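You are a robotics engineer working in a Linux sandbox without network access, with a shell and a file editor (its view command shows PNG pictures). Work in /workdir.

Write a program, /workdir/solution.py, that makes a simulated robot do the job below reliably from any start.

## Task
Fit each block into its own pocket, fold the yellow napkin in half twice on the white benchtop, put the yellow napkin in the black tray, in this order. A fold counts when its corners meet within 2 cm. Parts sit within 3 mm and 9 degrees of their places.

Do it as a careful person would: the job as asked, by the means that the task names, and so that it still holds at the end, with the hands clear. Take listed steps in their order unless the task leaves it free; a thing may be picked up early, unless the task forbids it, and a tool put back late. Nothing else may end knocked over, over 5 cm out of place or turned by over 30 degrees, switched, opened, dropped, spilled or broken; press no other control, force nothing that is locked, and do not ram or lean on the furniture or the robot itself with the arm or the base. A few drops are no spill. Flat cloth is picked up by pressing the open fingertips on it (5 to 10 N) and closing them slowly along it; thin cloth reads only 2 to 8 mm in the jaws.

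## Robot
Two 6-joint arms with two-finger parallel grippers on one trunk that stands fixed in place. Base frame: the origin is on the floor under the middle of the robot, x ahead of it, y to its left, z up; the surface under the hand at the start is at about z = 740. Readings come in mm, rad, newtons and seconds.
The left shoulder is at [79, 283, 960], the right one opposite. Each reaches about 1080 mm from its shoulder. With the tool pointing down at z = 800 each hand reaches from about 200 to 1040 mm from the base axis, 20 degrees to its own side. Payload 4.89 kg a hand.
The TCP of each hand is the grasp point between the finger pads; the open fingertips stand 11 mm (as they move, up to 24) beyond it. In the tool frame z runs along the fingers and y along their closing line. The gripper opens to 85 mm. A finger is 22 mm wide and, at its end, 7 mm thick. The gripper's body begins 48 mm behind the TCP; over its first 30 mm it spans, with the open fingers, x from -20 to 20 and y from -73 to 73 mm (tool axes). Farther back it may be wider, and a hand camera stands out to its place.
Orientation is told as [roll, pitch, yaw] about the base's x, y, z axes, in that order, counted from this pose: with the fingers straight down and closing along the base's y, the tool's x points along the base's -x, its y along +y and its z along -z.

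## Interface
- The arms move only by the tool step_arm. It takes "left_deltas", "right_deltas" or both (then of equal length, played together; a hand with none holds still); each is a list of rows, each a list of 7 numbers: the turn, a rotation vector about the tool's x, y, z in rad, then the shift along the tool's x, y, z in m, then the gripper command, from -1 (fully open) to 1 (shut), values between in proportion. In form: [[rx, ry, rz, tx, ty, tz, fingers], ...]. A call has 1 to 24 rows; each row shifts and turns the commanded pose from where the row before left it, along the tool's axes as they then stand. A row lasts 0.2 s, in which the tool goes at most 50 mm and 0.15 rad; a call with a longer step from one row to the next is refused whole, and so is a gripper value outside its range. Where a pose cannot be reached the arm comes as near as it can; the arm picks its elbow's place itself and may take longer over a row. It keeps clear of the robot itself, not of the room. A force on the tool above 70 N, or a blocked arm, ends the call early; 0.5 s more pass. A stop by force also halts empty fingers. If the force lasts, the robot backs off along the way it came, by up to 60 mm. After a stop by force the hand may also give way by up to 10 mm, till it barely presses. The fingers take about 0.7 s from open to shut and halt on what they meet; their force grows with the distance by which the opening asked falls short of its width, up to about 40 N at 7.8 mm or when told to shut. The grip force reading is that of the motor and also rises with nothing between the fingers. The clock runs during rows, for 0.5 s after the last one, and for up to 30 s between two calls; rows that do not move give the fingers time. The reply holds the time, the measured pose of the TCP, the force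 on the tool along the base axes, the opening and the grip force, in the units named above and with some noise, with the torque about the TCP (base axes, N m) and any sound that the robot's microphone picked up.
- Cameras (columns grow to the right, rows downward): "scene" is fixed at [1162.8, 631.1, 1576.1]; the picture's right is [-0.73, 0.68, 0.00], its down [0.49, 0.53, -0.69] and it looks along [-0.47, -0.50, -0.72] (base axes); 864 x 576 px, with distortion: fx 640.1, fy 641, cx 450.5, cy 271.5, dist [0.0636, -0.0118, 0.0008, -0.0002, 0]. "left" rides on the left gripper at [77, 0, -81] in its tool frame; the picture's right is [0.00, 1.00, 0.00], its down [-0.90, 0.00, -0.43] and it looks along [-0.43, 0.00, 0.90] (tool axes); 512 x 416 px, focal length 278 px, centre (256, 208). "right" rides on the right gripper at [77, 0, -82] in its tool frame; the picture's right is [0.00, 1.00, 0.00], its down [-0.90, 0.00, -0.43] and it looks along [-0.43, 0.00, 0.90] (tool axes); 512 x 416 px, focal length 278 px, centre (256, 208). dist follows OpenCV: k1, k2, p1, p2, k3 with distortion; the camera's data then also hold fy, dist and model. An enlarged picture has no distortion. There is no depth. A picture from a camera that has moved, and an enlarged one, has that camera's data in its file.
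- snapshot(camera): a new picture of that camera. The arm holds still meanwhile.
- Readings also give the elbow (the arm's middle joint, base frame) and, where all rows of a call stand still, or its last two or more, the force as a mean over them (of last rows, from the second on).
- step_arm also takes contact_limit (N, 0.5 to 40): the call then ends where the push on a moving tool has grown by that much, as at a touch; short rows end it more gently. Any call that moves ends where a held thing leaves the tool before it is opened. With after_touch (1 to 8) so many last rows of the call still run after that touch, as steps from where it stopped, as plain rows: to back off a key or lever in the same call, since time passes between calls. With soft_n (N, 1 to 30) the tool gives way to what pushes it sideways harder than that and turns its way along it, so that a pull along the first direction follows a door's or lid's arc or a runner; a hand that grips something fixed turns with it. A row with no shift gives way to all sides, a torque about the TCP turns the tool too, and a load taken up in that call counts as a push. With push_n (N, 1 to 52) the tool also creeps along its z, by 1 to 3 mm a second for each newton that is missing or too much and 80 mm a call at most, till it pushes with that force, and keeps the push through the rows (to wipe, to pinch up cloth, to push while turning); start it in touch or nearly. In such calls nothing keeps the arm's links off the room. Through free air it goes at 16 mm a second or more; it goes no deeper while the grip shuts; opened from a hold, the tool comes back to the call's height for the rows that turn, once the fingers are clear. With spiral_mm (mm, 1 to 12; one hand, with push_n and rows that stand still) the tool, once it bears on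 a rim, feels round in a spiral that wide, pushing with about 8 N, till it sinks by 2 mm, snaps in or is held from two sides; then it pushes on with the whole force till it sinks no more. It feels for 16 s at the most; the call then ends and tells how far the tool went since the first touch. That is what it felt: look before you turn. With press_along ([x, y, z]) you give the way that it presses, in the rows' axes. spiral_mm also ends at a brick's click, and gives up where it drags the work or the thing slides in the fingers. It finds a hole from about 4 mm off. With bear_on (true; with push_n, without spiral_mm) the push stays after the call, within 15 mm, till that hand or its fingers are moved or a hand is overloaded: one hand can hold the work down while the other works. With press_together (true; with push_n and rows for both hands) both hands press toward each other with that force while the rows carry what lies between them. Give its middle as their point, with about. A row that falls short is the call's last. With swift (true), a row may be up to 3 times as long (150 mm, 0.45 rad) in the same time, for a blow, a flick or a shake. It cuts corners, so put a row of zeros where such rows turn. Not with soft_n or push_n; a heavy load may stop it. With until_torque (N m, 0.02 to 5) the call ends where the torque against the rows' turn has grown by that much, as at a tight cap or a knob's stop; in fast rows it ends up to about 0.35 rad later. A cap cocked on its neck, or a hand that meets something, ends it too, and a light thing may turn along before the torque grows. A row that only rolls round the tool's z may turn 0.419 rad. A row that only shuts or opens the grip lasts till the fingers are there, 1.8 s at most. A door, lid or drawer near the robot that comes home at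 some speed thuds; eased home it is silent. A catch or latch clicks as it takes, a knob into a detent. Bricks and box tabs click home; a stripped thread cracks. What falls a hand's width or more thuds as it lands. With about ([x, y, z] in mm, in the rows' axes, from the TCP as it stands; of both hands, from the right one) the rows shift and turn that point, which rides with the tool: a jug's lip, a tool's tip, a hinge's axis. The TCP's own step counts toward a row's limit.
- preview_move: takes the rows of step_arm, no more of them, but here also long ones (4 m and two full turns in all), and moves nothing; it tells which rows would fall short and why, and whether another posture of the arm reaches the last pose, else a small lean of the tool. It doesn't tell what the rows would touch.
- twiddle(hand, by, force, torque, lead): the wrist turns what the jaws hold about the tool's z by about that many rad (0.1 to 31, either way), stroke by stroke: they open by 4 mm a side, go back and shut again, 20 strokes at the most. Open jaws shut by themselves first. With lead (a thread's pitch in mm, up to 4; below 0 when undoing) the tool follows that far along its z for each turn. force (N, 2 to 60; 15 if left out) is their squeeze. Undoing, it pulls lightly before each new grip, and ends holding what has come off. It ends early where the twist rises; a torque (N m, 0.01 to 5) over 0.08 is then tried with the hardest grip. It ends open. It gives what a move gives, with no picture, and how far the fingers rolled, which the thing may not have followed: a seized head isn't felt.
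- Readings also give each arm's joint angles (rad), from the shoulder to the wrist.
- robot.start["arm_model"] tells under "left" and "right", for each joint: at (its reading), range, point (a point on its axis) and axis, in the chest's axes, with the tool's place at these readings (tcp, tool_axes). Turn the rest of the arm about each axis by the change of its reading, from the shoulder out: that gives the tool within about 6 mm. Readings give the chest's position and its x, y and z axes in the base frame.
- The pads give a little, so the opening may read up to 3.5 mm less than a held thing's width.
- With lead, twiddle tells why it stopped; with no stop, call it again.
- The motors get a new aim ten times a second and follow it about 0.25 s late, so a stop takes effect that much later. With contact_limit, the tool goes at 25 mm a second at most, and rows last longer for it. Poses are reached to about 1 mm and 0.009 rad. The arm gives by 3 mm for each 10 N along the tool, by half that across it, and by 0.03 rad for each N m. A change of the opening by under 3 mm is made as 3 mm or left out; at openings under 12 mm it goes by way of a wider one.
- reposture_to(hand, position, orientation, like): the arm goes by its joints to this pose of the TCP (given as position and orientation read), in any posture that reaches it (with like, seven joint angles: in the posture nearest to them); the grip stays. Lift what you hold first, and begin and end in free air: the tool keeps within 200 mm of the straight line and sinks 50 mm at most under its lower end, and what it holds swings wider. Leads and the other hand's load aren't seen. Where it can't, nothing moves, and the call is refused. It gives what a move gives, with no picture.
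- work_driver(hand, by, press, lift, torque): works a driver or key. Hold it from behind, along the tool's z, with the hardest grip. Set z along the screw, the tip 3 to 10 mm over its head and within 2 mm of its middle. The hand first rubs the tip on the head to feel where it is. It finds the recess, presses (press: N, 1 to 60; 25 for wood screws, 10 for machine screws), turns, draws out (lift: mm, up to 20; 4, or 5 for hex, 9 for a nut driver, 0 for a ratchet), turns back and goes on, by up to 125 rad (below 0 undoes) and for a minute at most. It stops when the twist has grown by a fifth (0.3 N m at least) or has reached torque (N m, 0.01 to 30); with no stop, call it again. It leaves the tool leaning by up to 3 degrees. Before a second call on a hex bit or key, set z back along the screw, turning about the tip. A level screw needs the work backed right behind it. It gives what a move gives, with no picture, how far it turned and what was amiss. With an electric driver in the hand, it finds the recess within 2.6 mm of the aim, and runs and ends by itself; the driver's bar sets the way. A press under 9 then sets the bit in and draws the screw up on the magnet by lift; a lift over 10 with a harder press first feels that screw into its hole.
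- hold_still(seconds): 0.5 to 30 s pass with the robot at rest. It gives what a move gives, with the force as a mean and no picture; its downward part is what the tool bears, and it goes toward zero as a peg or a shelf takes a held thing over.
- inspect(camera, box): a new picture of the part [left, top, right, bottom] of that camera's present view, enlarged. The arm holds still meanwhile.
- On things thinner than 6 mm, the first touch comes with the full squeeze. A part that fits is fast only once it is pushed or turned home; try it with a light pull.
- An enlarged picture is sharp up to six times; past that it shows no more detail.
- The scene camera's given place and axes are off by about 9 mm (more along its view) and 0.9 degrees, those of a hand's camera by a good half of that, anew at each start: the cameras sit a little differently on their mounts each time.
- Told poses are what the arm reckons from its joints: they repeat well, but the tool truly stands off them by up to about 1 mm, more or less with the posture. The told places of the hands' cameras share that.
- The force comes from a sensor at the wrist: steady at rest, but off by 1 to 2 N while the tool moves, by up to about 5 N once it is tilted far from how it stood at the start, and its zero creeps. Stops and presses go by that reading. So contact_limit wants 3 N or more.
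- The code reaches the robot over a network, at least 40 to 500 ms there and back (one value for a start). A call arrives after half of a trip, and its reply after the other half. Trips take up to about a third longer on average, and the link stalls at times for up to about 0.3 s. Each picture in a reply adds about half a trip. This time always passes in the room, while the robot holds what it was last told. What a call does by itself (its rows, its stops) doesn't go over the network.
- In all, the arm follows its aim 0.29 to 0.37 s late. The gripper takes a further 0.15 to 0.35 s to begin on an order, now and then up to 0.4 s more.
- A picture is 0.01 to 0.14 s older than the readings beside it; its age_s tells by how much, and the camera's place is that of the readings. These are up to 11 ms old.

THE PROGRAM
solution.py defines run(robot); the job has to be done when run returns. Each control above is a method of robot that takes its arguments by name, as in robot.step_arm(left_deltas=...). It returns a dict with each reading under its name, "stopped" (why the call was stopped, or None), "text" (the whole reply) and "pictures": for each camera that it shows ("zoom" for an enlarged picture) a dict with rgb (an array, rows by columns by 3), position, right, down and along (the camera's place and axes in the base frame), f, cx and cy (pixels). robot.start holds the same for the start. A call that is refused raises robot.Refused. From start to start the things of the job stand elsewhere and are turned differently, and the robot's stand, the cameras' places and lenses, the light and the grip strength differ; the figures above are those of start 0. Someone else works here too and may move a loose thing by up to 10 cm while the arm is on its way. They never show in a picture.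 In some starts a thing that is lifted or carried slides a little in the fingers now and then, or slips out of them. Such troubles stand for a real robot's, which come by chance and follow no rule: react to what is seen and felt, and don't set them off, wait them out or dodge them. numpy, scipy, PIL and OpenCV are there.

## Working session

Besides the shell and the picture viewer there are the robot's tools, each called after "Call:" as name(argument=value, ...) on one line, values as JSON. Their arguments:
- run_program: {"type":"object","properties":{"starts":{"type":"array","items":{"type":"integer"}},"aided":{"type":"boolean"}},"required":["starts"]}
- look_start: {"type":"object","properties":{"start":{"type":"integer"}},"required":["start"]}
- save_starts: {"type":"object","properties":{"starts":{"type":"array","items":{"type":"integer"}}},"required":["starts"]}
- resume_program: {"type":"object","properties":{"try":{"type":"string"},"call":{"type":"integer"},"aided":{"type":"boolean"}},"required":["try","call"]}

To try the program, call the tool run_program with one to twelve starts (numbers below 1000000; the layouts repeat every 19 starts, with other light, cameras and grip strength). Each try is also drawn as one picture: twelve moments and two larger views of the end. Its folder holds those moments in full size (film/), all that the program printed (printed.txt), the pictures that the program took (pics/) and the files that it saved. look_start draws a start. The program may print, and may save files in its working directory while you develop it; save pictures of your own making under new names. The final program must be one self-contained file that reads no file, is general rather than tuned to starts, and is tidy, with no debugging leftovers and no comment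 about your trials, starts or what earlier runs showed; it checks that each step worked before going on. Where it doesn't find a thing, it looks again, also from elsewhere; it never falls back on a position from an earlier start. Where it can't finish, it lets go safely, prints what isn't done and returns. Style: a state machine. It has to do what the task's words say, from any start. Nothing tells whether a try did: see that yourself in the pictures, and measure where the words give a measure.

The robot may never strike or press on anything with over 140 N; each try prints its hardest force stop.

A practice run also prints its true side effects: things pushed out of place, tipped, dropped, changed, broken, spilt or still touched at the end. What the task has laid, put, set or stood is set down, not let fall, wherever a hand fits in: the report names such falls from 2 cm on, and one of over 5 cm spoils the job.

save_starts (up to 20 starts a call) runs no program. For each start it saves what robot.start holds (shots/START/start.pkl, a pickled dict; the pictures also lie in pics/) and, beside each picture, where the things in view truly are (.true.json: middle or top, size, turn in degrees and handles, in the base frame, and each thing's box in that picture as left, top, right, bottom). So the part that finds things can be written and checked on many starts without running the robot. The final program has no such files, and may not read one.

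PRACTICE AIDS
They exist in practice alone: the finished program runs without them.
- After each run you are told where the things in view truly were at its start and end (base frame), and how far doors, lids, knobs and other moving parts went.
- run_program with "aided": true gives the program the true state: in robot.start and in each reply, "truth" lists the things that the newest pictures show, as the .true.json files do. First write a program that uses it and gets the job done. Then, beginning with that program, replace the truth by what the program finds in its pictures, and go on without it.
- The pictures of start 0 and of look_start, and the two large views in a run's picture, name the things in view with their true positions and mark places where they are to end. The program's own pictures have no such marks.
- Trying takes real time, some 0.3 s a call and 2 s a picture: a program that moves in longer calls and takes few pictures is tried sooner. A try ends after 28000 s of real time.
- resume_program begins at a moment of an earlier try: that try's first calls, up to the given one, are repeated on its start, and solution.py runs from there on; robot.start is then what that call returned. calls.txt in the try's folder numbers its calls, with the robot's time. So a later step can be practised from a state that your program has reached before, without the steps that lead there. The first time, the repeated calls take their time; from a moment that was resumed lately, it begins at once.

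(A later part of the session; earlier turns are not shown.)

```bash
cd /workdir && cat src/p6_survey.py && cat mk.sh dev/hooks.py dev/tail.py dev/b1.py dev/b2.py dev/i2.py dev/mkres.py
```

```text
# ---------------------------------------------------------------- what is known of the bench

SIDEWAYS = -np.pi / 2
BEHIND_TRAY = 245.0


class Scene:
    """Where things stand, and the looking with the left hand's camera that finds it out."""

    def __init__(self, rig):
        self.rig, self.arm = rig, rig.left
        self.tints = {name: bench_tint(picture) for name, picture in rig.lens.items()}
        self.board = self.tray = self.front = self.side = self.napkin = None
        self.loose, self.seated = {}, set()

    def blocks(self, but=None):
        frames = {**self.loose, **{shape: shape.seat(self.board) for shape in self.seated}}
        return {shape: frame for shape, frame in frames.items() if shape is not but}

    def obstacles(self, but=None):
        """Points on the hard things that stand on the bench."""
        points = [frame.carry(BLOCK_POINTS[shape]) for shape, frame in self.blocks(but).items()]
        return np.vstack([self.board.carry(BOARD_POINTS), self.tray.carry(TRAY_POINTS), *points])

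    def napkin_points(self):
        return at_height(self.napkin.plan.places[::3, ::3][self.napkin.depth[::3, ::3] > 6], BENCH_Z + 22)

    def look(self, points=None):
        picture = self.rig.view(self.arm, points)
        return picture, Colours(picture, self.tints[self.arm.name])

    def look_from(self, pose, points=None):
        self.rig.travel(self.arm, self.arm.drawn_in(pose))
        return self.look(points)

    def hint(self, spot):
        picture = self.rig.overview()
        return spot(picture, Colours(picture, self.tints["scene"]))

    def search(self, thing, spot, hint, yaw=0.0):
        """Look for a thing near a hint, then all over the bench; gives what `spot` makes of it."""
        sides = (350, 100, 550, -150) if yaw == 0 else (-50, -250, 200, 450)
        places = [(x, y) for y in sides for x in (620, 850, 420)]
        if hint is not None:
            places = [hint[:2], hint[:2] - (60, 0)] + places
        for place in places:
            found = spot(*self.look_from(self.arm.facing(at_height(place, BENCH_Z), 400, yaw)))
            if found is not None:
                return found
        raise Trouble(f"{thing} is nowhere to be seen")

    # The fixed things

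    def find_board(self):
        def spot(picture, colours):
            fits = [fit_board(picture, guess, {shape: shape.seat(guess) for shape in self.seated},
                              freedoms((5, 5, 5), (0.01, 0.01, 0.06)), (6, 4, 2.5, 1.5, 1))
                    for guess in (self.board, spot_board(picture, colours)) if guess is not None]
            fit = max(fits, key=lambda fit: fit.support, default=None)
            if fit is None or fit.support < 0.4:
                return None
            return Frame(at_height(fit.frame.p, BENCH_Z + BOARD_HEIGHT), turn(fit.frame.yaw))

        hint = self.board or self.hint(spot_board)
        self.board = self.search("the board", spot, hint and hint.p)

    def track_board(self, picture, blocks):
        """Follow the board, which may have been nudged; False if the picture does not show it clearly."""
        near, far = (fit_board(picture, self.board, blocks, on_level(reaches[0], 0.05), reaches)
                     for reaches in ((4, 2.5, 1.5, 1), (12, 8, 5, 3, 1.5, 1)))
        fit = far if far.support > near.support + 0.1 else near
        if fit.support > 0.35:
            self.board = fit.frame
        return fit.support > 0.35

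    def calibrate(self):
        """Find how the camera truly sits on the hand, from several views of the board."""
        arm, middle = self.arm, self.board.p
        azimuth = arm.posture(tool_pose(middle)).azimuth
        poses = [arm.facing(middle + (-170, y, 0), 330, 0.0) for y in (140, -110)]
        poses += [arm.facing(middle, distance, azimuth + swing)
                  for swing, distance in ((0, 260), (1.5, 170), (0, 170), (-1.5, 170))]
        sightings = []
        for pose in poses:
            picture, _ = self.look_from(pose, self.board.carry(BOARD_CORNERS * 1.25))
            fit = fit_board(picture, self.board, {}, freedoms((8, 8, 8), (0.015, 0.015, 0.04)),
                            (14, 9, 6, 4, 2.5, 1.5, 1))
            if fit.support > 0.45:
                sightings.append((picture, fit.matches))
        if len(sightings) < 5:
            raise Trouble("the board was not made out in enough views")
        fix, board, residue = camera_fix(sightings, self.board)
        if residue > 0.35:
            raise Trouble("the views of the board disagree")
        arm.fix, self.board = fix, board

    def find_front(self):
        x = max((self.hint(bench_edge) or 0) + 40, 380)
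        self.front = self.search("the bench's front edge", bench_edge, np.array([x, 100]))

    def find_side(self):
        """Find the bench's right edge behind the tray."""
        x, y = self.tray.p[:2] + (BEHIND_TRAY, -TRAY_HALF)
        spot = partial(bench_edge, plan=Plan((x - 80, y - 400), (x + 80, y), 3.0), axis=1)
        self.side = self.search("the bench's right edge", spot, np.array([x, y]), SIDEWAYS)

    def inland(self, place):
        """How far a place is from those edges of the bench that the napkin comes near."""
        return min(place[0] - self.front, np.inf if self.side is None else place[1] - self.side)

    def spot_tray(self, picture, colours):
        return track_tray(picture, colours, self.tray, morph(yellowness(colours) > 0.15, cv2.MORPH_DILATE, 4))

    def find_tray(self):
        hint = self.tray or self.hint(spot_tray)
        self.tray = self.search("the tray", self.spot_tray, hint and hint.p + (0, 170, 0), SIDEWAYS)

    # The blocks

    def hiding(self, picture, shape, frame):
        """Where other blocks stand in front of one."""
        distance = length(frame.p - picture.camera.p)
        nearer = {s: f for s, f in self.blocks(shape).items() if length(f.p - picture.camera.p) < distance}
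        return blocks_mask(picture, nearer)

    def shows_seated(self, picture, colours, shape):
        """Whether a picture shows a block down in its pocket. The pocket's floor has the block's colour too."""
        seat = shape.seat(self.board)
        hidden = self.hiding(picture, shape, seat)
        whole = picture.outline_mask(seat.carry(shape.corners))
        pocket, top = (picture.outline_mask(self.board.carry(at_height(rim, 0)))
                       for rim in (grown(shape.rim, 1.5), BOARD_OUTLINE))
        proud = whole & top & ~pocket & ~hidden & ~picture.hand
        own = colours.of_block(shape, 0, 1) if shape.colour else colours.saturation < 0.15
        if proud.sum() <= 0.12 * whole.sum() or own[proud].mean() < 0.35:
            return False
        fit = fit_block(picture, shape, seat, freedoms((1, 1, 4), (0.03, 0.03, 0.05)), (4, 2, 1), hidden, inner=True)
        return fit.support > 0.42 and length(fit.frame.p - seat.p) < 3.0 and fit.frame.lean < 0.09

    def check_pockets(self):
        """Look at the board from several sides to see which blocks sit in their pockets."""
        self.find_board()
        azimuth = self.arm.posture(tool_pose(self.board.p)).azimuth
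        found = set()
        for swing, ahead in ((0.0, 100), (1.2, 100), (-1.2, 100), (0.6, 30)):
            pose = self.arm.facing(self.board.p - ahead * at_height(towards(azimuth + swing), 0), 210, azimuth + swing)
            picture, colours = self.look_from(pose, self.board.carry(prism(BOARD_OUTLINE * 1.1, -BOARD_HEIGHT, 30)))
            self.track_board(picture, self.blocks())
            found |= {shape for shape in SHAPES if shape not in found and self.shows_seated(picture, colours, shape)}
            if swing and found >= self.seated or len(found) == len(SHAPES):
                break
        self.seated = found
        self.loose = {shape: frame for shape, frame in self.loose.items() if shape not in found}

    def find_blocks(self):
        """Find the blocks whose places are not known, looking from as many places as it takes."""
        wanted = [shape for shape in SHAPES if shape not in self.blocks()]
        near = [(self.front + x, y) for x in (70, 250) for y in (390, 130)]
        wider = [(self.front + x, y) for y in (600, -120, 260) for x in (40, 220, 400)]
        best = {}
        for count, place in enumerate(near + [self.board.p[:2] - (70, 0)] + wider):
            enough = 0.75 if count < 5 else 0.55
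            wanted = [shape for shape in wanted if shape not in best or best[shape].support < enough]
            if not wanted:
                break
            picture, colours = self.look_from(self.arm.facing(at_height(place, BENCH_Z), 270, 0.0))
            middle = picture.on_level(picture.size * (0.5, 0.4), BENCH_Z)
            for shape in wanted:
                fit = find_block(picture, colours, shape, self.board, middle, 380, self.blocks())
                if fit and (shape not in best or fit.support > best[shape].support):
                    best[shape] = fit
        self.loose.update({shape: fit.frame for shape, fit in best.items()})

    def track(self, shape, least):
        """Look closely at a loose block; gives its frame, or None if it is no longer where it was."""
        frame = self.loose[shape]
        picture, colours = self.look(frame.carry(shape.corners * 1.8))
        hidden = self.hiding(picture, shape, frame)
        fit = fit_block(picture, shape, frame, on_level(3, 0.1 * (shape.ways < 8)), (4, 2, 1), hidden)
        return fit.frame if fit.support * colour_share(picture, colours, shape, fit.frame, hidden) > least else None

    def refind(self, shape):
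        """Look for a block round the place where it was; it counts as lost if it isn't there."""
        last = self.loose.pop(shape)
        pose = self.arm.facing(at_height(last.p, BENCH_Z) - (30, 0, 0), 210, 0.0)
        fit = find_block(*self.look_from(pose), shape, self.board, last.p, 170, self.blocks())
        if fit and fit.support > 0.55:
            self.loose[shape] = fit.frame

    # The napkin

    def spot_napkin(self, picture, colours, plan=WORKSPACE, layers=1):
        excluded = blocks_mask(picture, self.blocks()) | picture.outline_mask(self.board.carry(BOARD_CORNERS * 1.02))
        return see_cloth(picture, colours, plan, excluded, layers)

    def find_napkin(self, hint=None, layers=1):
        """See the whole napkin from above, and the tray too if it shows."""
        def spot(picture, colours):
            self.tray = self.spot_tray(picture, colours) or self.tray
            return self.spot_napkin(picture, colours)

        if hint is None:
            hint = getattr(self.napkin or self.hint(self.spot_napkin), "middle", None)
        rough = self.search("the napkin", spot, hint, SIDEWAYS)
        views = (430, SIDEWAYS, 50), (500, SIDEWAYS, 90), (470, 0.0, 70), (520, -0.8, 70)
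        for distance, yaw, ahead in (*views, (None, 0, 0)):
            if rough.whole:
                box = prism(rough.outline + 30 * unit(rough.outline - rough.middle), BENCH_Z, BENCH_Z + 30)
                reach = np.ptp(rough.outline, axis=0) / 2 + 40
                plan = Plan(rough.middle - reach, rough.middle + reach, 1.25)
                cloth = self.spot_napkin(*self.look(box), plan, layers)
                if cloth and cloth.whole:
                    self.napkin = cloth
                    return cloth
            if distance:
                target = at_height(rough.middle - ahead * towards(yaw), BENCH_Z)
                rough = spot(*self.look_from(self.arm.facing(target, distance, yaw))) or rough
        raise Trouble("part of the napkin stays hidden")
#!/bin/bash
cd /workdir; cat src/p*.py dev/hooks.py "$@" dev/tail.py > solution.py; python3 -m py_compile solution.py && python3 dev/smoke.py
# ---- dev hooks
import builtins as _b, traceback as _tbk, pickle as _pk, time as _time, os as _os
_LOG=open('log.txt','w'); _T0=_time.time(); _N=[0]; _TRUTH={}; _NOW=[0.0]
def log(*a):
    _b.print('[%d %.0fs/%.0f]'%(_N[0],_NOW[0],_time.time()-_T0),*[np.round(x,2).tolist() if isinstance(x,(np.ndarray,float,np.floating)) else x for x in a],file=_LOG,flush=True)
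def _note(r):
    for t in r.get('truth',[]) or []: _TRUTH[t['name']]=t
_call=Rig.call
def _logged(self,control,**kw):
    _N[0]+=1
    r=_call(self,control,**kw); _note(r); _NOW[0]=r.get('t') or _NOW[0]
    if control not in('snapshot','inspect'):
        arms=[a for a in self.arms if a.name+'_deltas' in kw]
        extra=[l for l in r['text'].split('\n') if not l.startswith(('t:','left_','right_','chest','left joints','right joints'))]
        log(' ',control,max([len(v) for k,v in kw.items() if k.endswith('deltas')]+[0]),{k:v for k,v in kw.items() if not k.endswith('deltas')} or '',
            *['%s p%s a%s f%s t%.2f w%.1f'%(a.name[0],a.pose.p.tolist(),tool_angles(a.pose).round(3).tolist(),a.force.round(1).tolist(),a.torque[0],a.opening) for a in arms],*[e[:200] for e in extra])
    else:
        name=list(r['pictures'])[0]; d=dict(r['pictures'][name]); 
        d['rgb']=cv2.imencode('.png',d['rgb'])[1]
        _os.makedirs('k',exist_ok=True)
        _pk.dump(dict(data=d,camera=kw['camera'],truth=r.get('truth'),reply={k:v for k,v in self.reply.items() if k not in('pictures','text','truth')},
                      fix={a.name:(a.fix.p,a.fix.R) for a in self.arms},mount={a.name:(a.mount.p,a.mount.R) for a in self.arms},tag=_TAG[0],tint=_SC[0].tints.get(kw['camera']) if _SC[0] else None),open('k/%03d.pkl'%_N[0],'wb'))
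        log('  pic',kw['camera'],_TAG[0])
    return r
_TAG=['']
Rig.call=_logged
_init=Rig.__init__
def _init2(self,robot):
    _init(self,robot); _note(robot.start); log('begin',_time.strftime('%H:%M:%S'))
Rig.__init__=_init2
def print(*a): log('PRINT',*a)
def _tb(sh):
    t=_TRUTH.get(sh.name+' block')
    if not t: return None
    R=turn(np.radians(t['yaw'])); c=(sh.section.max(0)+sh.section.min(0))/2
    return Frame(np.array(t['centre'])-R@at_height(c,0),R)
_SC=[None]
def _wrapstate(name):
    f=getattr(Job,name)
    def g(self):
        _SC[0]=self.scene; _TAG[0]=name; h=self.block_hand
        log('STATE',name,h.shape.name if h.shape and 'block' in name else '')
        r=f(self)
        if name=='choose_block' and r is State.TAKE_BLOCK: log('GRIP',h.shape.name,'pocket' if h.for_pocket else 'STAGE','w',h.grip.width,'cost',h.grip.cost,np.degrees(tool_angles(h.grip.hold)).round())
        if name=='find_blocks': log('FOUND',len(self.scene.seated),{s.name[:4]:(round(float(length(f.p-_tb(s).p)),1) if _tb(s) else '?') for s,f in self.scene.loose.items()})
        return r
    setattr(Job,name,g)
for _s in State:
    if hasattr(Job,_s.name.lower()): _wrapstate(_s.name.lower())
_ch=BlockHand.check_hold
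def _ch2(self,p,c):
    e=self.held(); old=self.hold; _ch(self,p,c); t=_tb(self.shape)
    log('HOLD',self.shape.name,'CHANGED' if self.hold is not old else 'kept','now-exp',self.held().p-e.p,np.degrees(rotvec_of(self.held().R@e.R.T)).round(),'true-exp',(t.p-e.p) if t else '',_TRUTH.get(self.shape.name+' block',{}).get('tilt'))
BlockHand.check_hold=_ch2
_tr=Scene.track
def _tr2(self,shape,least):
    f=self.loose[shape]; r=_tr(self,shape,least); t=_tb(shape)
    log('TRACK',shape.name,least,'LOST' if r is None else 'ok','true-last',(t.p-f.p) if t else '', 'true-seen',(t.p-r.p) if t and r else ''); return r
Scene.track=_tr2
def nap(): return _TRUTH['yellow napkin']
def own(): return np.array(nap()['own_corners'])
def lognap(tag):
    n=nap(); O=own(); log('NAP',tag,np.int32(O).tolist(),'open',n['lies_open'],'top',n['top_z'])
def gaps(tag):
    O=own(); D=length(O[:,None]-O); log('GAPS',tag,np.int32(D[np.triu_indices(4,1)]).tolist(),'MAX %.0f'%D.max(),np.int32(np.round(O[1:]-O[0])).tolist() if D.max()<80 else '')
_sn=Job.see_napkin
def _sn2(self,*a):
    s=_sn(self,*a); c=s.cloth; aided='yellow napkin' in _TRUTH
    if aided: lognap(_TAG[0])
    log('CLOTH area',c.area/340**2,'sides',np.int32(length(s.sides)),'misfit %.0f'%s.misfit,'hems',[(int(h.span),sum(h.cornered)) for h in c.hems[:4]])
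    try:
        if c.area>0.7*340**2: log('LACKS',[np.int32(np.round(s.weave(k,5).lacks[:,0])).tolist() for k in range(4)],[bool(s.open_from(k)) for k in range(4)])
        if _TAG[0]=='check_half':
            log('MISMATCH %.1f'%s.mismatch(s.side_facing(self.hems_way)))
        if _TAG[0]=='check_tray': log('TRAY',np.int32(self.scene.tray.local(at_height(s.corners,740))[:,:2]).tolist(),np.int32(np.array(nap()['corners'])-[*_TRUTH['kit tray']['top'][:2],740]).tolist() if aided else '')
    except Exception as e: log('ERR',repr(e))
    if _TAG[0].startswith(('check','stow','fold_tw','pat_d')):
        if aided: gaps(_TAG[0])
        O=own()[:,:2] if aided else s.corners
        if _TAG[0]=='check_half': O=s.corners
        t=_TAG[0]; _TAG[0]='s_'+t; self.rig.overview(prism(np.vstack([s.corners+25,s.corners-25]),740,770)); _TAG[0]=t
    return s
Job.see_napkin=_sn2
def glance(H,tag):
    t=_TAG[0]; _TAG[0]=tag; P=np.array([tip_of(a)[:2] for a in H.holds]); z=max(tip_of(a)[2] for a in H.holds)
    H.rig.overview(prism(np.vstack([P+90,P-90]),740,z+20)); _TAG[0]=t
    if 'yellow napkin' in _TRUTH: lognap(tag)
_pi=NapkinHands.pinch
def _pi2(self,g,*f):
    log('PINCH line %.2f cost %.2f'%(g.line-ACROSS,g.cost),*[(a.name[0],g.places[a].round().tolist(),np.round(h,2).tolist(),'corner at %.0f'%length(own()[:,:2]-g.places[a]).min() if 'yellow napkin' in _TRUTH else '') for a,h in g.holds.items()])
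    try: _pi(self,g,*f)
    finally: log('PINCHED',[a.opening for a in g.holds])
    if False:
        t=_TAG[0]; _TAG[0]='p_'+t
        for a in g.holds:
            p=tip_of(a); y=a.pose.R[:,1]; self.rig.view(a,np.array([p+70*y,p-70*y,p+UP*30,p-UP*20]))
        _TAG[0]=t
NapkinHands.pinch=_pi2
_sf=NapkinHands.take_edge
def _sf2(self,ledge,least):
    arm=self.rig.right
    try: return _sf(self,ledge,least)
    finally:
        log('FACES',arm.name,arm.opening,'pitch %.2f'%arm.pose.lean,ledge.p[:2].round())
        t=_TAG[0]; _TAG[0]='g_'+t; self.rig.view(arm); _TAG[0]=t
NapkinHands.take_edge=_sf2
_ha=NapkinHands.hang
def _ha2(self,here,start):
    _ha(self,here,start)
    if _TAG[0]!='spread': glance(self,'h_'+_TAG[0])
NapkinHands.hang=_ha2
_dt=NapkinHands.draw_taut
def _dt2(self,*s):
    r=_dt(self,*s); log('TAUT',r); return r
NapkinHands.draw_taut=_dt2

_tu=NapkinHands.tug
def _tu2(self,g,puller,by):
    log('TUG by %.0f'%by,puller.name[0],*[(a.name[0],g.places[a].round().tolist(),np.round(h,2).tolist()) for a,h in g.holds.items()]); _tu(self,g,puller,by)
NapkinHands.tug=_tu2
_sm=Job.smooth
def _sm2(self):
    log('SLACK',[[int(s.amount) for s in g] for g in self.sheet.slacks()]); return _sm(self)
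Job.smooth=_sm2
_fe=Job.far_end
def _fe2(self,inland,depth):
    f=self.sheet.end(inland); log('FAR',f.p[:2],'over',-self.ledge.local(f.carry((-depth,0,0)))[0],'yaw',f.yaw); return _fe(self,inland,depth)
Job.far_end=_fe2
_ir=NapkinHands.iron
def _ir2(self,c,o,level=0.0,press=True):
    log('IRON',c,o,level,press); _ir(self,c,o,level,press)
NapkinHands.iron=_ir2
_run=run
def run(robot):
    try: _run(robot)
    except Exception as e:
        log('CRASH',_tbk.format_exc()); _b.print('CRASH',repr(e)[:80])
LIMIT=3300
def _mx():
    O=own(); return length(O[:,None]-O).max()
def _half():
    O=own(); return min(max(length(O[0]-O[1]),length(O[2]-O[3])),max(length(O[0]-O[3]),length(O[1]-O[2])))
_c1,_c2,_c3=Job.check_half,Job.check_quarter,Job.check_tray
def c1(self):
    r=_c1(self); log('CHECK half',r.name,'%.0f'%_half()); return r
def c2(self):
    r=_c2(self); log('CHECK quarter',r.name,'%.0f'%_mx(),'fur %.0f'%self.sheet.cloth.furrows()); return r
def c3(self):
    r=_c3(self); log('CHECK tray',r.name,'%.0f'%_mx(),'fur %.0f'%self.sheet.cloth.furrows()); return r
Job.check_half,Job.check_quarter,Job.check_tray=c1,c2,c3
def _lim(name):
    f=getattr(Job,name)
    def g(self):
        if _time.time()-_T0>LIMIT: log('TIME'); VISITS_ALLOWED[State.LOOK_AT_NAPKIN]=0; return State.LOOK_AT_NAPKIN
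        return f(self)
    setattr(Job,name,g)
_lim('spread'); _lim('shake_out')
LIMIT=3000
def _corner(job,tag,pitch):
    try:
        c=own().mean(0); s=job.sheet; arm=job.rig.left
        k=min(s.corners,key=lambda q:length(q-c[:2])); yaw=heading(s.middle-k); p=at_height(k,745)
        for dy in (0,0.5,-0.5):
            pose=tool_pose(p-at_height(15*towards(yaw+dy),0),yaw+dy,-pitch).backed(110)
            if arm.reaches(pose) and job.rig.allows(arm,job.rig.crossing(arm,pose)):
                t=_TAG[0]; _TAG[0]=tag
                job.rig.travel(arm,pose); job.rig.view(arm,prism(np.array([k+55,k-55,k+(55,-55),k-(55,-55)]),740,760)); _TAG[0]=t
                break
    except Exception as e: log('ERR corner',repr(e))
_q2,_q3=Job.check_quarter,Job.check_tray
def q2(self):
    r=_q2(self)
    if r is State.SLIDE_TO_EDGE: _corner(self,'o_check_q',0.4)
    return r
def q3(self):
    r=_q3(self); _corner(self,'o_check_t',0.1)
    if r is State.FIND_BLOCKS and _time.time()-_T0<LIMIT-1100:
        log('AGAIN'); self.stowed=False; return State.SHAKE_OUT
    return r
Job.check_quarter,Job.check_tray=q2,q3
def run(robot):
    job=resumed(robot); VISITS_ALLOWED.update({State.SHAKE_OUT:0,State.SPREAD:0,State.FIND_BLOCKS:0}); job.run(State.LOOK_AT_NAPKIN)
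# python3 dev/mkres.py RUN START CALL -> dev/res_START.py
exec(open('dev/common.py').read())
run,st,call=map(int,sys.argv[1:4]); S=pickle.load(open(f'shots/{st}/start.pkl','rb')); _,T=start(st)
fs=[f for f in sorted(glob.glob(f'runs/{run:03d}_start{st}/k/*.pkl')) if int(f[-7:-4])<=call]; tints={}
for f in fs:
    k=pickle.load(open(f,'rb')); T.update({t['name']:t for t in k['truth'] or []})
    if k['tint'] is not None: tints[k['camera']]=np.array(k['tint']).tolist()
b=T[[n for n in T if 'board' in n][0]]; tr=[t for n,t in T.items() if 'tray' in n][0]; tr0=[t for n,t in start(st)[1].items() if 'tray' in n][0]
D=dict(model=S['arm_model'],chest=S['chest position'],fix=[np.array(x).tolist() for x in k['fix']['left']],tints=tints,board=[*b['centre'][:2],b['yaw']],tray=list(tr['top'][:2]))
src=open('dev/resume521.py').read().split('\n',1)[1].replace("_D['tray'][0]-197",str(tr0['top'][0]-197))
open(f'dev/res_{st}.py','w').write('_D='+repr(json.loads(json.dumps(D,default=lambda a:np.array(a).tolist())))+'\n'+src); print(D['board'],D['tray'],tr0['top'])
```

```bash
cd /workdir && cat src/p5_napkin_sight.py
```

```text
# ---------------------------------------------------------------- seeing the tray and the bench

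TRAY_HALF = 120.0
TRAY_HEIGHT = 30.0
TRAY_FLOOR = 4.0
TRAY_OUTLINE = quad(TRAY_HALF, TRAY_HALF, TRAY_HALF)
TRAY_POINTS = np.vstack([at_height(np.linspace(a, b, 48), z) for z in (8, 19, TRAY_HEIGHT)
                         for a, b in zip(TRAY_OUTLINE, np.roll(TRAY_OUTLINE, -1, 0))])
TRAY = namedtuple("Solid", "corners")(np.vstack([at_height(TRAY_OUTLINE, TRAY_HEIGHT),
                                                 at_height(grown(TRAY_OUTLINE, -4), 0)]))


def spot_tray(picture, colours):
    """The frame at the middle of the tray's underside, from a dark square in a lighter surround; None if
    there is none in view."""
    dark = colours.bright < 0.42 * np.percentile(colours.bright, 95)
    layer = WORKSPACE.draw(picture, np.where(dark, 1, -1), BENCH_Z + 0.7 * TRAY_HEIGHT)
    offsets = Plan((-216, -216), (217, 217), WORKSPACE.cell).places
    best = (1.4, None)
    for yaw in np.radians(np.arange(-45, 45, 3)):
        out = np.abs(offsets @ turn(yaw)[:2, :2]).max(-1) - TRAY_HALF
        inner, outer = (out <= 0) & (out > -60), (out > 0) & (out < 28)
        score = cv2.filter2D(layer, -1, inner / inner.sum() - outer / outer.sum(), borderType=cv2.BORDER_CONSTANT)
        if score.max() > best[0]:
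            best = (score.max(), Frame(at_height(WORKSPACE.places.reshape(-1, 2)[score.argmax()], BENCH_Z), turn(yaw)))
    return best[1]


def track_tray(picture, colours, last, hidden=None):
    """The tray's exact frame, from where it last stood or else from a search of the picture."""
    for guess in (last, spot_tray(picture, colours)):
        if guess is not None:
            fit = fit_block(picture, TRAY, guess, on_level(8, 0.05), (12, 8, 5, 3), hidden)
            if fit.support > 0.5 and fit.error < 1.5:
                return fit.frame
    return None


def bench_edge(picture, colours, plan=WORKSPACE, axis=0):
    """The x (axis 0) or y (axis 1) at which the white benchtop begins in a plan; None if that is not in view."""
    bright, pale = (plan.draw(picture, image).swapaxes(0, axis)
                    for image in (colours.bright / np.percentile(colours.bright, 95), colours.bench()))
    first = ((pale > 0.5) & (bright > 0.45)).argmax(0)
    before = bright[np.maximum(first - 5, 0), np.arange(len(first))]
    rows = first[(first > 5) & (before > 0) & (before < 0.3)]
    votes = np.convolve(np.bincount(rows, minlength=8), np.ones(7), "same")
    if votes.max() < min(75, len(first) / 2):
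        return None
    return float(plan.low[axis] + plan.cell * (np.median(rows[np.abs(rows - votes.argmax()) <= 4]) - 0.5))


# ---------------------------------------------------------------- seeing the napkin

NAPKIN_SIDE = 340.0
NAPKIN_HUE = 46.0
PLAID_PITCH = 34.0
PLAID_STRIPE = 10.0
OUTLINE_STEP = 2.5
FLAT_SIDE = 335.0

Hem = namedtuple("Hem", "points span cornered")
Slack = namedtuple("Slack", "amount ends way")


def yellowness(colours):
    """Saturation in the napkin's hue; shading leaves it alone."""
    off = np.abs((colours.hue - NAPKIN_HUE + 180) % 360 - 180)
    lit = np.clip(colours.bright / np.percentile(colours.bright, 95) * (1 + 2 * colours.saturation) * 8 - 2.4, 0, 1)
    return np.float32(colours.saturation * lit * np.clip((17 + 0.9 / (colours.saturation + 0.01) - off) / 5, 0, 1))


def signed_area(polygon):
    return float((left_of(polygon) * np.roll(polygon, -1, 0)).sum() / 2)


def resampled(loop, step):
    loop = np.vstack([loop, loop[:1]])
    run = np.r_[0, np.cumsum(length(np.diff(loop, axis=0)))]
    return np.column_stack([np.interp(np.arange(0, run[-1], step), run, c) for c in loop.T])


def stretches(flags):
    """The index ranges in which a closed chain of flags is set."""
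    shift = int(np.argmin(flags))
    labels, count = ndimage.label(np.roll(flags, -shift))
    return [np.flatnonzero(labels == k + 1) + shift for k in range(count)]


def see_cloth(picture, colours, plan, excluded, layers):
    """The napkin in a picture, taken to lie so many layers thick; or None."""
    level = BENCH_Z + 1 + 2 * layers
    yellow = plan.draw(picture, yellowness(colours) * ~excluded, level)
    near = cv2.dilate(yellow, disc(4 / plan.cell))
    mask = morph(yellow > np.maximum(0.05, 0.3 * near), cv2.MORPH_CLOSE, 10 / plan.cell)
    for part in blobs(morph(mask, cv2.MORPH_OPEN, 2 / plan.cell), 6000 / plan.cell ** 2):
        if np.percentile(yellow[part], 85) > 0.3:
            return Cloth(plan, yellow, plan.draw(picture, colours.red, level), ndimage.binary_fill_holes(part))
    return None


class Cloth:
    """The napkin as a picture shows it from above: its outline (anticlockwise), area and free hems.
    The plaid shows in `yellow` and the shading in `red`, which is zero where the picture shows nothing."""

    def __init__(self, plan, yellow, red, mask):
        self.plan, self.yellow, self.red, self.mask = plan, yellow, red, mask
        contour = max(cv2.findContours(np.uint8(mask), cv2.RETR_EXTERNAL, cv2.CHAIN_APPROX_NONE)[0], key=len)
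        loop = ndimage.gaussian_filter1d(plan.place(contour[:, 0]), 1.5, axis=0, mode="wrap")
        self.outline = resampled(loop if signed_area(loop) > 0 else loop[::-1], OUTLINE_STEP)
        self.area = signed_area(self.outline)
        self.middle = (self.outline.min(0) + self.outline.max(0)) / 2
        self.whole = bool(plan.read(plan.room(red > 0), self.outline).min() > 4 + plan.cell)
        self.depth = plan.room(mask)
        self.hems = self.find_hems()

    def bends(self, reach):
        """The angle by which the outline turns at each point, over so many points either way."""
        before = self.outline - np.roll(self.outline, reach, 0)
        after = np.roll(self.outline, -reach, 0) - self.outline
        return np.arctan2((left_of(before) * after).sum(1), (before * after).sum(1))

    def furrows(self):
        """The area of the dark lines that flaps and pleats draw on the cloth."""
        dark = self.red < 0.8 * cv2.morphologyEx(self.red, cv2.MORPH_CLOSE, disc(10 / self.plan.cell))
        return (dark & (self.depth > 20)).sum() * self.plan.cell ** 2

    def hem_scores(self):
        """How well the plaid inside each point of the outline matches that of a hem, for the hems that
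        end in a yellow band and for those that end in a pale one."""
        reach = int(0.5 * PLAID_PITCH / OUTLINE_STEP)
        chain = np.stack([np.roll(self.outline, -k, 0) for k in range(-reach, reach + 1)], 1)
        tangent = unit(chain[:, -1] - chain[:, 0])
        depths = np.arange(4.0, 46.0, 1.5)
        along = np.linspace(-0.5, 0.5, 12, endpoint=False) * PLAID_PITCH
        grid = (chain.mean(1)[:, None, None] + depths[:, None, None] * left_of(tangent)[:, None, None]
                + along[:, None] * tangent[:, None, None])
        profile = self.plan.read(self.yellow, grid).mean(2)
        inside = self.plan.read(self.mask, grid).mean((1, 2)) > 0.93
        swing = profile.std(1) / np.maximum(profile.mean(1), 0.05)
        profile = unit(profile - profile.mean(1, keepdims=True))
        scores = []
        for stripe_at in (PLAID_PITCH - PLAID_STRIPE / 2, PLAID_STRIPE / 2):
            each = []
            for shift in (-2.5, 0, 2.5):
                off = np.abs((depths - stripe_at - shift + PLAID_PITCH / 2) % PLAID_PITCH - PLAID_PITCH / 2)
                template = np.clip((off - PLAID_STRIPE / 2) / 5, -0.5, 0.5)
                each.append(profile @ unit(template - template.mean()))
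            scores.append(np.max(each, 0) * inside * np.clip(swing / 0.22, 0, 1))
        return scores

    def find_hems(self):
        hems = []
        count = len(self.outline)
        for score in self.hem_scores():
            good = (ndimage.median_filter(score, 5, mode="wrap") > 0.75) & (np.abs(self.bends(7)) < 0.6)
            for run in stretches(good):
                if len(run) * OUTLINE_STEP >= 25:
                    (first, starts), (last, ends) = self.hem_end(run[::-1]), self.hem_end(run)
                    points = self.outline[np.arange(first, last + 1) % count]
                    hems.append(Hem(points, OUTLINE_STEP * (len(points) - 1), (starts, ends)))
        return sorted(hems, key=lambda hem: -hem.span)

    def hem_end(self, run):
        """Follows a hem on for as long as it keeps straight; tells where it ends, and whether in a corner."""
        count, way = len(self.outline), int(np.sign(run[-1] - run[0]))
        last = self.outline[run[-min(len(run), 16):] % count]
        tangent = unit(last[-1] - last[0])
        inward = way * left_of(tangent)
        end = run[-1]
        while abs(end - run[-1]) < 14 and abs((self.outline[(end + way) % count] - last.mean(0)) @ inward) < 3.5:
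            end += way
        onward = unit(self.outline[(end + 14 * way) % count] - self.outline[(end + 2 * way) % count])
        return end, bool(onward @ inward > 0.93)

    def rectangle(self):
        """The corners (anticlockwise) of the four-sided figure that runs along most of the outline."""
        corners = cv2.boxPoints(cv2.minAreaRect(np.float32(self.outline))).astype(float)
        corners = corners if signed_area(corners) > 0 else corners[::-1]
        for tolerance in (25, 10, 5):
            lines = []
            for a, b in zip(corners, np.roll(corners, -1, 0)):
                along, off = (self.outline - a) @ unit(b - a), (self.outline - a) @ left_of(unit(b - a))
                near = (np.abs(off) < tolerance) & (along > 10) & (along < length(b - a) - 10)
                if near.sum() < 10:
                    return corners
                vx, vy, x, y = cv2.fitLine(np.float32(self.outline[near]), cv2.DIST_HUBER, 0, 0.01, 0.01).ravel()
                lines.append(np.cross((x, y, 1), (x + vx, y + vy, 1)))
            meets = np.cross(np.roll(lines, 1, 0), lines)
            corners = meets[:, :2] / meets[:, 2:]
        return corners

    def misfit(self, corners):
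        """How far the outline strays from a figure at the worst, and how far it keeps from its corners."""
        return max(np.abs(outside_by(corners, self.outline)).max(),
                   length(self.outline[:, None] - corners).min(0).max() / 1.4)

    def rim(self, point, way):
        """The last place on the cloth along a line through a point; the point itself if the line misses the cloth."""
        line = point + np.arange(-1.5 * NAPKIN_SIDE, 1.5 * NAPKIN_SIDE, 0.5)[:, None] * way
        on_cloth = line[self.plan.read(self.mask, line) > 0.5]
        return on_cloth[-1] if len(on_cloth) else point

    def end(self, point, way):
        """The middle of the edge at which a folded napkin ends along a way from a point."""
        for _ in range(2):
            across, inside = left_of(way), self.rim(point, way) - 30 * way
            point = (self.rim(inside, across) + self.rim(inside, -across)) / 2
            rims = np.array([self.rim(point + offset * across, way) for offset in (-64, -48, -32, 32, 48, 64)])
            way = left_of(unit(rims[:3].mean(0) - rims[3:].mean(0)))
        return rims.mean(0)

    def plaid_drift(self, places, way):
        """How far along a way the stripes that cross it drift from the first of some places to the last."""
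        run = np.linspace(-1.5, 1.5, 41) * PLAID_PITCH
        band = np.linspace(-0.5, 0.5, 12, endpoint=False)[:, None] * PLAID_PITCH * left_of(way)
        profiles = self.plan.read(self.yellow, places[:, None, None] + run[:, None, None] * way + band).mean(2)
        window = np.hanning(len(run))
        profiles = profiles - (profiles @ window)[:, None] / window.sum()
        phase = np.unwrap(np.angle(profiles @ (window * np.exp(2j * np.pi * run / PLAID_PITCH))))
        return (phase[-1] - phase[0]) * PLAID_PITCH / (2 * np.pi)

    def thread(self, point, way):
        """Places on a line from rim to rim, and the length of cloth up to each from the middle of a pale stripe."""
        start = self.rim(point, -way)
        run = np.arange(0, max(length(self.rim(point, way) - start), 2.0))
        places = start + run[:, None] * way
        band = np.linspace(-0.5, 0.5, 12, endpoint=False)[:, None] * PLAID_PITCH * left_of(way)
        profile = self.plan.read(self.yellow, places[:, None] + band).mean(1)
        wave = (ndimage.uniform_filter1d(profile, int(PLAID_PITCH)) - profile) * np.exp(-2j * np.pi * run / PLAID_PITCH)
        phase = np.unwrap(np.angle(ndimage.gaussian_filter1d(wave, 16, mode="constant")))
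        trusted = np.clip(run, min(45, run[-1] / 2), max(run[-1] - 45, run[-1] / 2))
        return places, run + PLAID_PITCH * np.interp(trusted, run, phase) / (2 * np.pi)


class Weave:
    """Parallel lines across the napkin, with the length of cloth from the hem at their
    start to each of their places, as the plaid tells it. Of two opposite hems one is pale. `lacks` is
    the cloth that is missing at each line's start and end."""

    def __init__(self, cloth, points, way):
        self.places, counts = zip(*(cloth.thread(point, way) for point in points))
        readings = []
        for pale in (True, False):
            lengths = [count + (0.5 if pale else -0.5) * PLAID_STRIPE for count in counts]
            lengths = [own - PLAID_PITCH * np.floor((own[0] + 8) / PLAID_PITCH) for own in lengths]
            lacks = np.array([(own[0], NAPKIN_SIDE - own[-1]) for own in lengths])
            readings.append((np.abs(lacks[:, 0] - 1).sum(), lengths, lacks))
        _, self.lengths, self.lacks = min(readings, key=lambda reading: reading[0])

    def place(self, line, cloth_length):
        return self.places[line][np.abs(self.lengths[line] - cloth_length).argmin()]


class Sheet:
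    """The napkin as a four-sided figure; side k runs anticlockwise from corner k."""

    def __init__(self, cloth):
        self.cloth = cloth
        self.corners = cloth.rectangle()
        self.sides = np.roll(self.corners, -1, 0) - self.corners
        self.middle = self.corners.mean(0)
        self.misfit = cloth.misfit(self.corners)

    def way(self, side):
        return unit(self.sides[side % 4] - self.sides[(side + 2) % 4])

    def outward(self, side):
        return -left_of(self.way(side))

    def side_facing(self, direction):
        return max(range(4), key=lambda side: self.outward(side) @ direction)

    def end(self, direction):
        """The frame at the middle of the edge that faces most nearly in a direction, with its x pointing outward."""
        way = self.outward(self.side_facing(direction))
        near, far = (self.cloth.end(self.middle, sign * way) for sign in (-1, 1))
        return Frame(at_height(far, BENCH_Z), turn(heading(far - near)))

    def mismatch(self, hems):
        """By how much the corners of a halved napkin miss each other. The hidden half mirrors the one on top,
        so that is twice as much as the plaid slants against the crease; `hems` is the side opposite to it."""
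        along = -unit(self.sides[(hems + 2) % 4])
        across = left_of(along)
        band = self.middle + np.linspace(62, -62, 4)[:, None] * across
        slid = np.mean([self.cloth.plaid_drift(band + run * along, along) for run in (-112, 112)])
        turned = self.cloth.plaid_drift(self.middle + 25 * across + np.linspace(-145, 145, 6)[:, None] * along, across)
        return 2 * np.hypot(slid * NAPKIN_SIDE / 2 / 124, turned * NAPKIN_SIDE / 290)

    def measures(self, along, across, tolerance, side=0, skew=0.12):
        """Whether the figure is a rectangle of this size."""
        sides = np.roll(self.sides, -side, 0)
        square = np.abs((unit(sides) * np.roll(unit(sides), 1, 0)).sum(1)).max() < skew
        return square and (np.abs(length(sides).reshape(2, 2) - (along, across)) < tolerance).all()

    def tips(self):
        """The corners, each with the way that leads out of it."""
        return [(corner, unit(corner - self.middle)) for corner in self.corners]

    def dog_ears(self):
        """The tips that the cloth does not fill. The one between the two pale hems always looks a little blunt."""
        runs = np.linspace(0.1, 0.9, 60)[:, None]
        bands = [corner + runs * side + 6 * left_of(unit(side)) for corner, side in zip(self.corners, self.sides)]
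        shades = self.cloth.plan.read(self.cloth.yellow, np.array(bands)).mean(1)
        palest = (shades + np.roll(shades, 1)).argmin()
        misses = length(self.cloth.outline[:, None] - self.corners).min(0)
        return [tip for k, tip in enumerate(self.tips()) if misses[k] > (15 if k == palest else 8.5)]

    def nearly_flat(self):
        """Whether no more than pleats or flaps at its edges keep the napkin from lying open."""
        return (self.cloth.area > 0.66 * NAPKIN_SIDE ** 2 and self.misfit < 28 and self.measures(292, 292, 58, skew=0.2)
                and any(hem.span > 200 and any(hem.cornered) for hem in self.cloth.hems))

    def weave(self, side, lines):
        """Lines that run along a side, from near it to near the opposite one."""
        first, last = (self.corners[k % 4] + self.sides[k % 4] / 2 for k in (side, side + 2))
        inset = 24 * unit(last - first)
        return Weave(self.cloth, np.linspace(first + inset, last - inset, lines), self.way(side))

    def open_from(self, side):
        """The weave along a side if the napkin lies smooth from the hem at that side's start to beyond
        its middle, and no more than a pleat's worth is missing at the far end; else None."""
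        if not self.measures(NAPKIN_SIDE - 40, NAPKIN_SIDE - 6, (50, 22), side):
            return None
        along, across = self.weave(side, 5), self.weave(side - 1, 7).lacks[:5]
        smooth = np.abs(along.lacks[:, 0]).max() < 12 and np.abs(np.median(along.lacks[:, 0])) < 6
        return along if smooth and np.abs(across).max() < 12 and along.lacks[:, 1].max() < 95 else None

    def slacks(self):
        """By how much each edge, and each diagonal, is shorter than on a flat napkin, with places at its ends."""
        edges, diagonals = [], []
        for corner, side in zip(self.corners, self.sides):
            way = unit(side)
            a, b = (self.cloth.rim(corner + side / 2 + 20 * left_of(way), end * way) for end in (-1, 1))
            edges.append(Slack(FLAT_SIDE - length(b - a), np.array([a + 14 * way, b - 14 * way]), way))
        lines = self.corners[2:] - self.corners[:2]
        for corner, line, other in zip(self.corners, lines, lines[::-1]):
            inset = 35 * unit(line)
            ends = np.array([corner + inset, corner + line - inset])
            diagonals.append(Slack((length(other) - length(line)) / np.sqrt(2), ends, unit(line)))
        return edges, diagonals

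    def fold_ends(self, weave):
        """Places just inside the two ends of the line across a weave that has half of the cloth before it."""
        ends = [weave.place(line, NAPKIN_SIDE / 2) for line in (0, -1)]
        out = unit(ends[0] - ends[1])
        return [self.cloth.rim(end, way) - 17 * way for end, way in zip(ends, (out, -out))]
```

```bash
cd /workdir && nproc && cat dev/lg.sh && dev/lg.sh 91 'FACES|CHECK|STATE fold_twice|GAPS check_q|GAPS check_t|GAPS stow' | cut -c1-190
```

```text
2
#!/bin/bash
# lg.sh run pattern [width]
for d in runs/$(printf %03d $1)_start*; do echo "== ${d##*_}"; grep -E "$2" $d/log.txt | cut -c1-${3:-170}; done
== start133
== start134
[531 1103s/1883] CHECK half TURN_HALF 4
[551 1134s/1937] STATE fold_twice 
[563 1162s/1965] FACES right 1.9 pitch 0.75 [420.0, -13.0]
[572 1185s/2029] GAPS check_quarter [5, 4, 11, 8, 11, 13] MAX 14 [[-3, 4, 1], [4, -1, 1], [-7, -3, 9]]
[573 1185s/2030] CHECK quarter SLIDE_TO_EDGE 14 fur 0
[601 1227s/2105] GAPS stow [13, 11, 21, 8, 9, 13] MAX 21 [[-11, -4, 7], [-6, 3, 9], [-11, -8, 16]]
[609 1246s/2149] FACES right 4.1 pitch 0.75 [420.0, 30.0]
[636 1309s/2360] GAPS check_tray [3, 4, 12, 5, 10, 13] MAX 14 [[1, -3, 1], [4, 2, 1], [2, -9, 9]]
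[637 1309s/2361] CHECK tray FIND_BLOCKS 14 fur 0
== start135
[348 615s/924] CHECK half TURN_HALF 7
[357 640s/972] STATE fold_twice 
[367 666s/998] FACES right 1.9 pitch 0.85 [468.0, -64.0]
[376 688s/1062] GAPS check_quarter [3, 6, 11, 4, 11, 7] MAX 11 [[-1, -3, 1], [-5, -3, 2], [-10, 2, 5]]
[377 688s/1063] CHECK quarter SLIDE_TO_EDGE 11 fur 0
[399 739s/1146] GAPS stow [6, 9, 17, 5, 12, 8] MAX 17 [[-2, -2, 6], [-3, -7, 6], [-9, -12, 8]]
[405 756s/1178] FACES right 2.9 pitch 0.86 [468.0, -19.0]
[429 814s/1306] GAPS check_tray [3, 4, 8, 5, 11, 7] MAX 11 [[3, 1, 0], [1, -3, 3], [-5, -7, 2]]
[430 814s/1308] CHECK tray FIND_BLOCKS 11 fur 0
[704 1457s/2575] CHECK half SPREAD 22
[830 1724s/3042] CHECK half SPREAD 8
== start136
[301 593s/825] CHECK half TURN_HALF 6
[313 622s/879] STATE fold_twice 
[323 650s/910] FACES right 1.9 pitch 0.85 [468.0, -87.0]
[332 674s/980] GAPS check_quarter [43, 13, 3, 44, 40, 14] MAX 45 [[-27, -34, 0], [-1, 0, 13], [-3, -2, -1]]
[333 674s/981] CHECK quarter SLIDE_TO_EDGE 45 fur 0
[351 718s/1050] GAPS stow [44, 23, 5, 43, 42, 24] MAX 45 [[6, -31, 32], [-20, -3, 11], [1, -5, -1]]
[357 737s/1081] FACES right 3.2 pitch 0.85 [468.0, -38.0]
[384 803s/1209] GAPS check_tray [1, 50, 111, 50, 112, 142] MAX 142 
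[385 803s/1210] CHECK tray SHAKE_OUT 142 fur 130
[858 1952s/3400] CHECK half SPREAD 30
== start138
[813 1668s/3160] CHECK half TURN_HALF 11
[865 1724s/3322] STATE fold_twice 
[882 1756s/3364] STATE fold_twice 
[899 1788s/3407] STATE fold_twice 
[913 1817s/3449] FACES right 1.9 pitch 0.85 [665.0, -749.0]
[923 1839s/3499] GAPS check_quarter [21, 11, 10, 13, 14, 7] MAX 21 [[2, -21, -4], [-1, -8, -8], [-5, -9, -2]]
[924 1839s/3500] CHECK quarter SLIDE_TO_EDGE 21 fur 0
[944 1881s/3546] GAPS stow [17, 9, 9, 11, 10, 7] MAX 18 [[17, 3, -3], [6, 3, -7], [8, -3, -4]]
[960 1912s/3576] GAPS stow [11, 12, 11, 7, 4, 8] MAX 12 [[11, 1, -2], [8, 6, -7], [10, -2, -5]]
[968 1931s/3600] FACES right 4.8 pitch 0.85 [615.0, -749.0]
[995 1988s/3718] GAPS check_tray [12, 11, 5, 13, 8, 7] MAX 13 [[12, -1, -2], [5, 10, -4], [5, 3, -1]]
[996 1988s/3719] CHECK tray FIND_BLOCKS 13 fur 0
== start139
[609 1196s/2082] CHECK half TURN_HALF 9
[619 1224s/2145] STATE fold_twice 
[629 1248s/2191] FACES right 2.0 pitch 0.85 [520.0, -43.0]
[638 1271s/2280] GAPS check_quarter [22, 17, 33, 8, 50, 48] MAX 50 [[1, 22, 0], [6, 16, 2], [-28, -19, -1]]
[639 1271s/2281] CHECK quarter SLIDE_TO_EDGE 50 fur 12
[658 1315s/2356] GAPS stow [14, 18, 38, 8, 49, 48] MAX 49 [[-5, 13, -3], [-3, 18, 3], [32, -13, 16]]
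[664 1333s/2387] FACES right 2.8 pitch 0.85 [520.0, -7.0]
[688 1391s/2525] GAPS check_tray [18, 16, 52, 21, 35, 56] MAX 56 [[18, -5, -2], [8, 14, 0], [44, -29, 2]]
[689 1391s/2526] CHECK tray SHAKE_OUT 56 fur 0
== start140
[320 568s/849] CHECK half TURN_HALF 6
[331 594s/892] STATE fold_twice 
[341 619s/922] FACES right 2.1 pitch 0.85 [468.0, -90.0]
[350 642s/982] GAPS check_quarter [1, 7, 5, 7, 6, 2] MAX 7 [[-1, -1, 1], [-3, 6, 2], [-3, 5, 0]]
[351 642s/983] CHECK quarter SLIDE_TO_EDGE 7 fur 0
[370 689s/1050] GAPS stow [6, 10, 12, 5, 18, 21] MAX 22 [[-5, -1, 4], [-10, -3, 3], [8, -4, -9]]
[376 707s/1082] FACES right 12.8 pitch 0.85 [468.0, -46.0]
[403 767s/1196] GAPS check_tray [2, 18, 71, 17, 71, 70] MAX 71 [[-1, -1, 2], [-13, -13, 0], [40, -59, -1]]
[404 767s/1197] CHECK tray SHAKE_OUT 71 fur 0
== start141
[698 1594s/2837] CHECK half TURN_HALF 9
[729 1655s/2972] STATE fold_twice 
[746 1692s/3019] STATE fold_twice 
[764 1731s/3076] STATE fold_twice 
[778 1768s/3120] FACES right 12.5 pitch 0.85 [715.0, -800.0]
[788 1792s/3186] GAPS check_quarter [87, 2, 7, 88, 85, 5] MAX 88 
[789 1792s/3187] CHECK quarter SHAKE_OUT 88 fur 288
== start143
[346 710s/928] CHECK half SPREAD 11
[598 1356s/2256] CHECK half TURN_HALF 8
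[614 1388s/2314] STATE fold_twice 
[626 1418s/2354] FACES right 1.9 pitch 0.75 [420.0, -17.0]
[635 1442s/2418] GAPS check_quarter [18, 8, 6, 21, 14, 14] MAX 21 [[-16, -3, 9], [3, -8, 1], [-6, 3, 1]]
[636 1442s/2419] CHECK quarter SLIDE_TO_EDGE 21 fur 0
[665 1497s/2503] GAPS stow [24, 6, 7, 22, 19, 11] MAX 25 [[-9, -18, 14], [1, 1, 6], [-2, -7, -1]]
[673 1518s/2536] FACES right 3.6 pitch 0.75 [420.0, 28.0]
[697 1582s/2662] GAPS check_tray [28, 7, 8, 25, 21, 6] MAX 29 [[-17, -22, 8], [-7, 0, 0], [-6, -6, 0]]
[698 1582s/2663] CHECK tray FIND_BLOCKS 29 fur 0
== start145
[387 704s/1066] CHECK half TURN_HALF 9
[397 731s/1109] STATE fold_twice 
[407 756s/1136] FACES right 1.9 pitch 0.86 [472.0, -62.0]
[416 778s/1185] GAPS check_quarter [1, 8, 17, 8, 16, 20] MAX 20 [[0, 0, 1], [8, 0, 2], [-7, -4, 15]]
[417 778s/1186] CHECK quarter SLIDE_TO_EDGE 20 fur 0
[433 813s/1231] GAPS stow [4, 9, 23, 7, 20, 23] MAX 24 [[-3, 0, 3], [-4, 7, 4], [-3, -6, 23]]
[439 830s/1252] FACES right 4.2 pitch 0.85 [472.0, -15.0]
[466 889s/1360] GAPS check_tray [2, 5, 12, 4, 14, 15] MAX 15 [[1, 2, 0], [-2, 5, 1], [-3, -7, 10]]
[467 889s/1361] CHECK tray SHAKE_OUT 15 fur 0
[929 1897s/3238] CHECK half TURN_HALF 15
[939 1923s/3294] STATE fold_twice 
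[949 1948s/3325] FACES right 1.9 pitch 0.85 [472.0, -60.0]
[958 1970s/3386] GAPS check_quarter [4, 7, 5, 5, 1, 5] MAX 7 [[-2, 4, 1], [-3, 5, -4], [-3, 5, 1]]
[959 1970s/3387] CHECK quarter SLIDE_TO_EDGE 7 fur 0
[975 2006s/3446] GAPS stow [6, 15, 7, 15, 1, 15] MAX 16 [[-4, -4, -2], [4, -3, -15], [-5, -5, -2]]
[981 2022s/3472] FACES right 3.0 pitch 0.85 [472.0, -28.0]
[1008 2081s/3579] GAPS check_tray [4, 6, 6, 3, 2, 3] MAX 6 [[-3, -3, 0], [-4, -4, -3], [-5, -4, 0]]
[1009 2081s/3580] CHECK tray FIND_BLOCKS 6 fur 0
== start146
== start149
[465 950s/1516] CHECK half TURN_HALF 14
[475 978s/1562] STATE fold_twice 
[485 1004s/1604] FACES right 2.1 pitch 0.85 [568.0, -64.0]
[494 1027s/1657] GAPS check_quarter [12, 9, 44, 7, 53, 50] MAX 53 [[8, 6, -7], [9, 2, -1], [-17, -41, -5]]
[495 1027s/1659] CHECK quarter SLIDE_TO_EDGE 53 fur 0
[511 1065s/1717] GAPS stow [31, 14, 40, 23, 45, 49] MAX 50 [[22, 3, -22], [1, 8, -12], [31, -21, 15]]
[517 1082s/1749] FACES right 3.5 pitch 0.85 [568.0, -25.0]
[541 1141s/1885] GAPS check_tray [17, 10, 44, 6, 44, 44] MAX 45 [[10, 13, -5], [6, 9, -1], [38, -22, -4]]
[542 1141s/1886] CHECK tray FIND_BLOCKS 45 fur 0
[721 1560s/2758] CHECK half TURN_HALF 8
[731 1588s/2803] STATE fold_twice 
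[741 1614s/2832] FACES right 2.1 pitch 0.85 [568.0, -71.0]
[750 1637s/2886] GAPS check_quarter [7, 12, 4, 19, 4, 16] MAX 19 [[-5, 5, 2], [10, -7, 4], [-1, 4, 0]]
[751 1637s/2887] CHECK quarter SLIDE_TO_EDGE 19 fur 0
[764 1670s/2936] GAPS stow [18, 21, 4, 19, 16, 23] MAX 23 [[-15, -8, 7], [-10, 8, 17], [-1, -4, -1]]
[770 1688s/2964] FACES right 5.2 pitch 0.85 [568.0, -31.0]
[794 1748s/3097] GAPS check_tray [19, 10, 6, 23, 12, 12] MAX 23 [[-7, -17, 5], [4, 3, 9], [-1, -6, 2]]
[795 1748s/3098] CHECK tray SHAKE_OUT 23 fur 0
```

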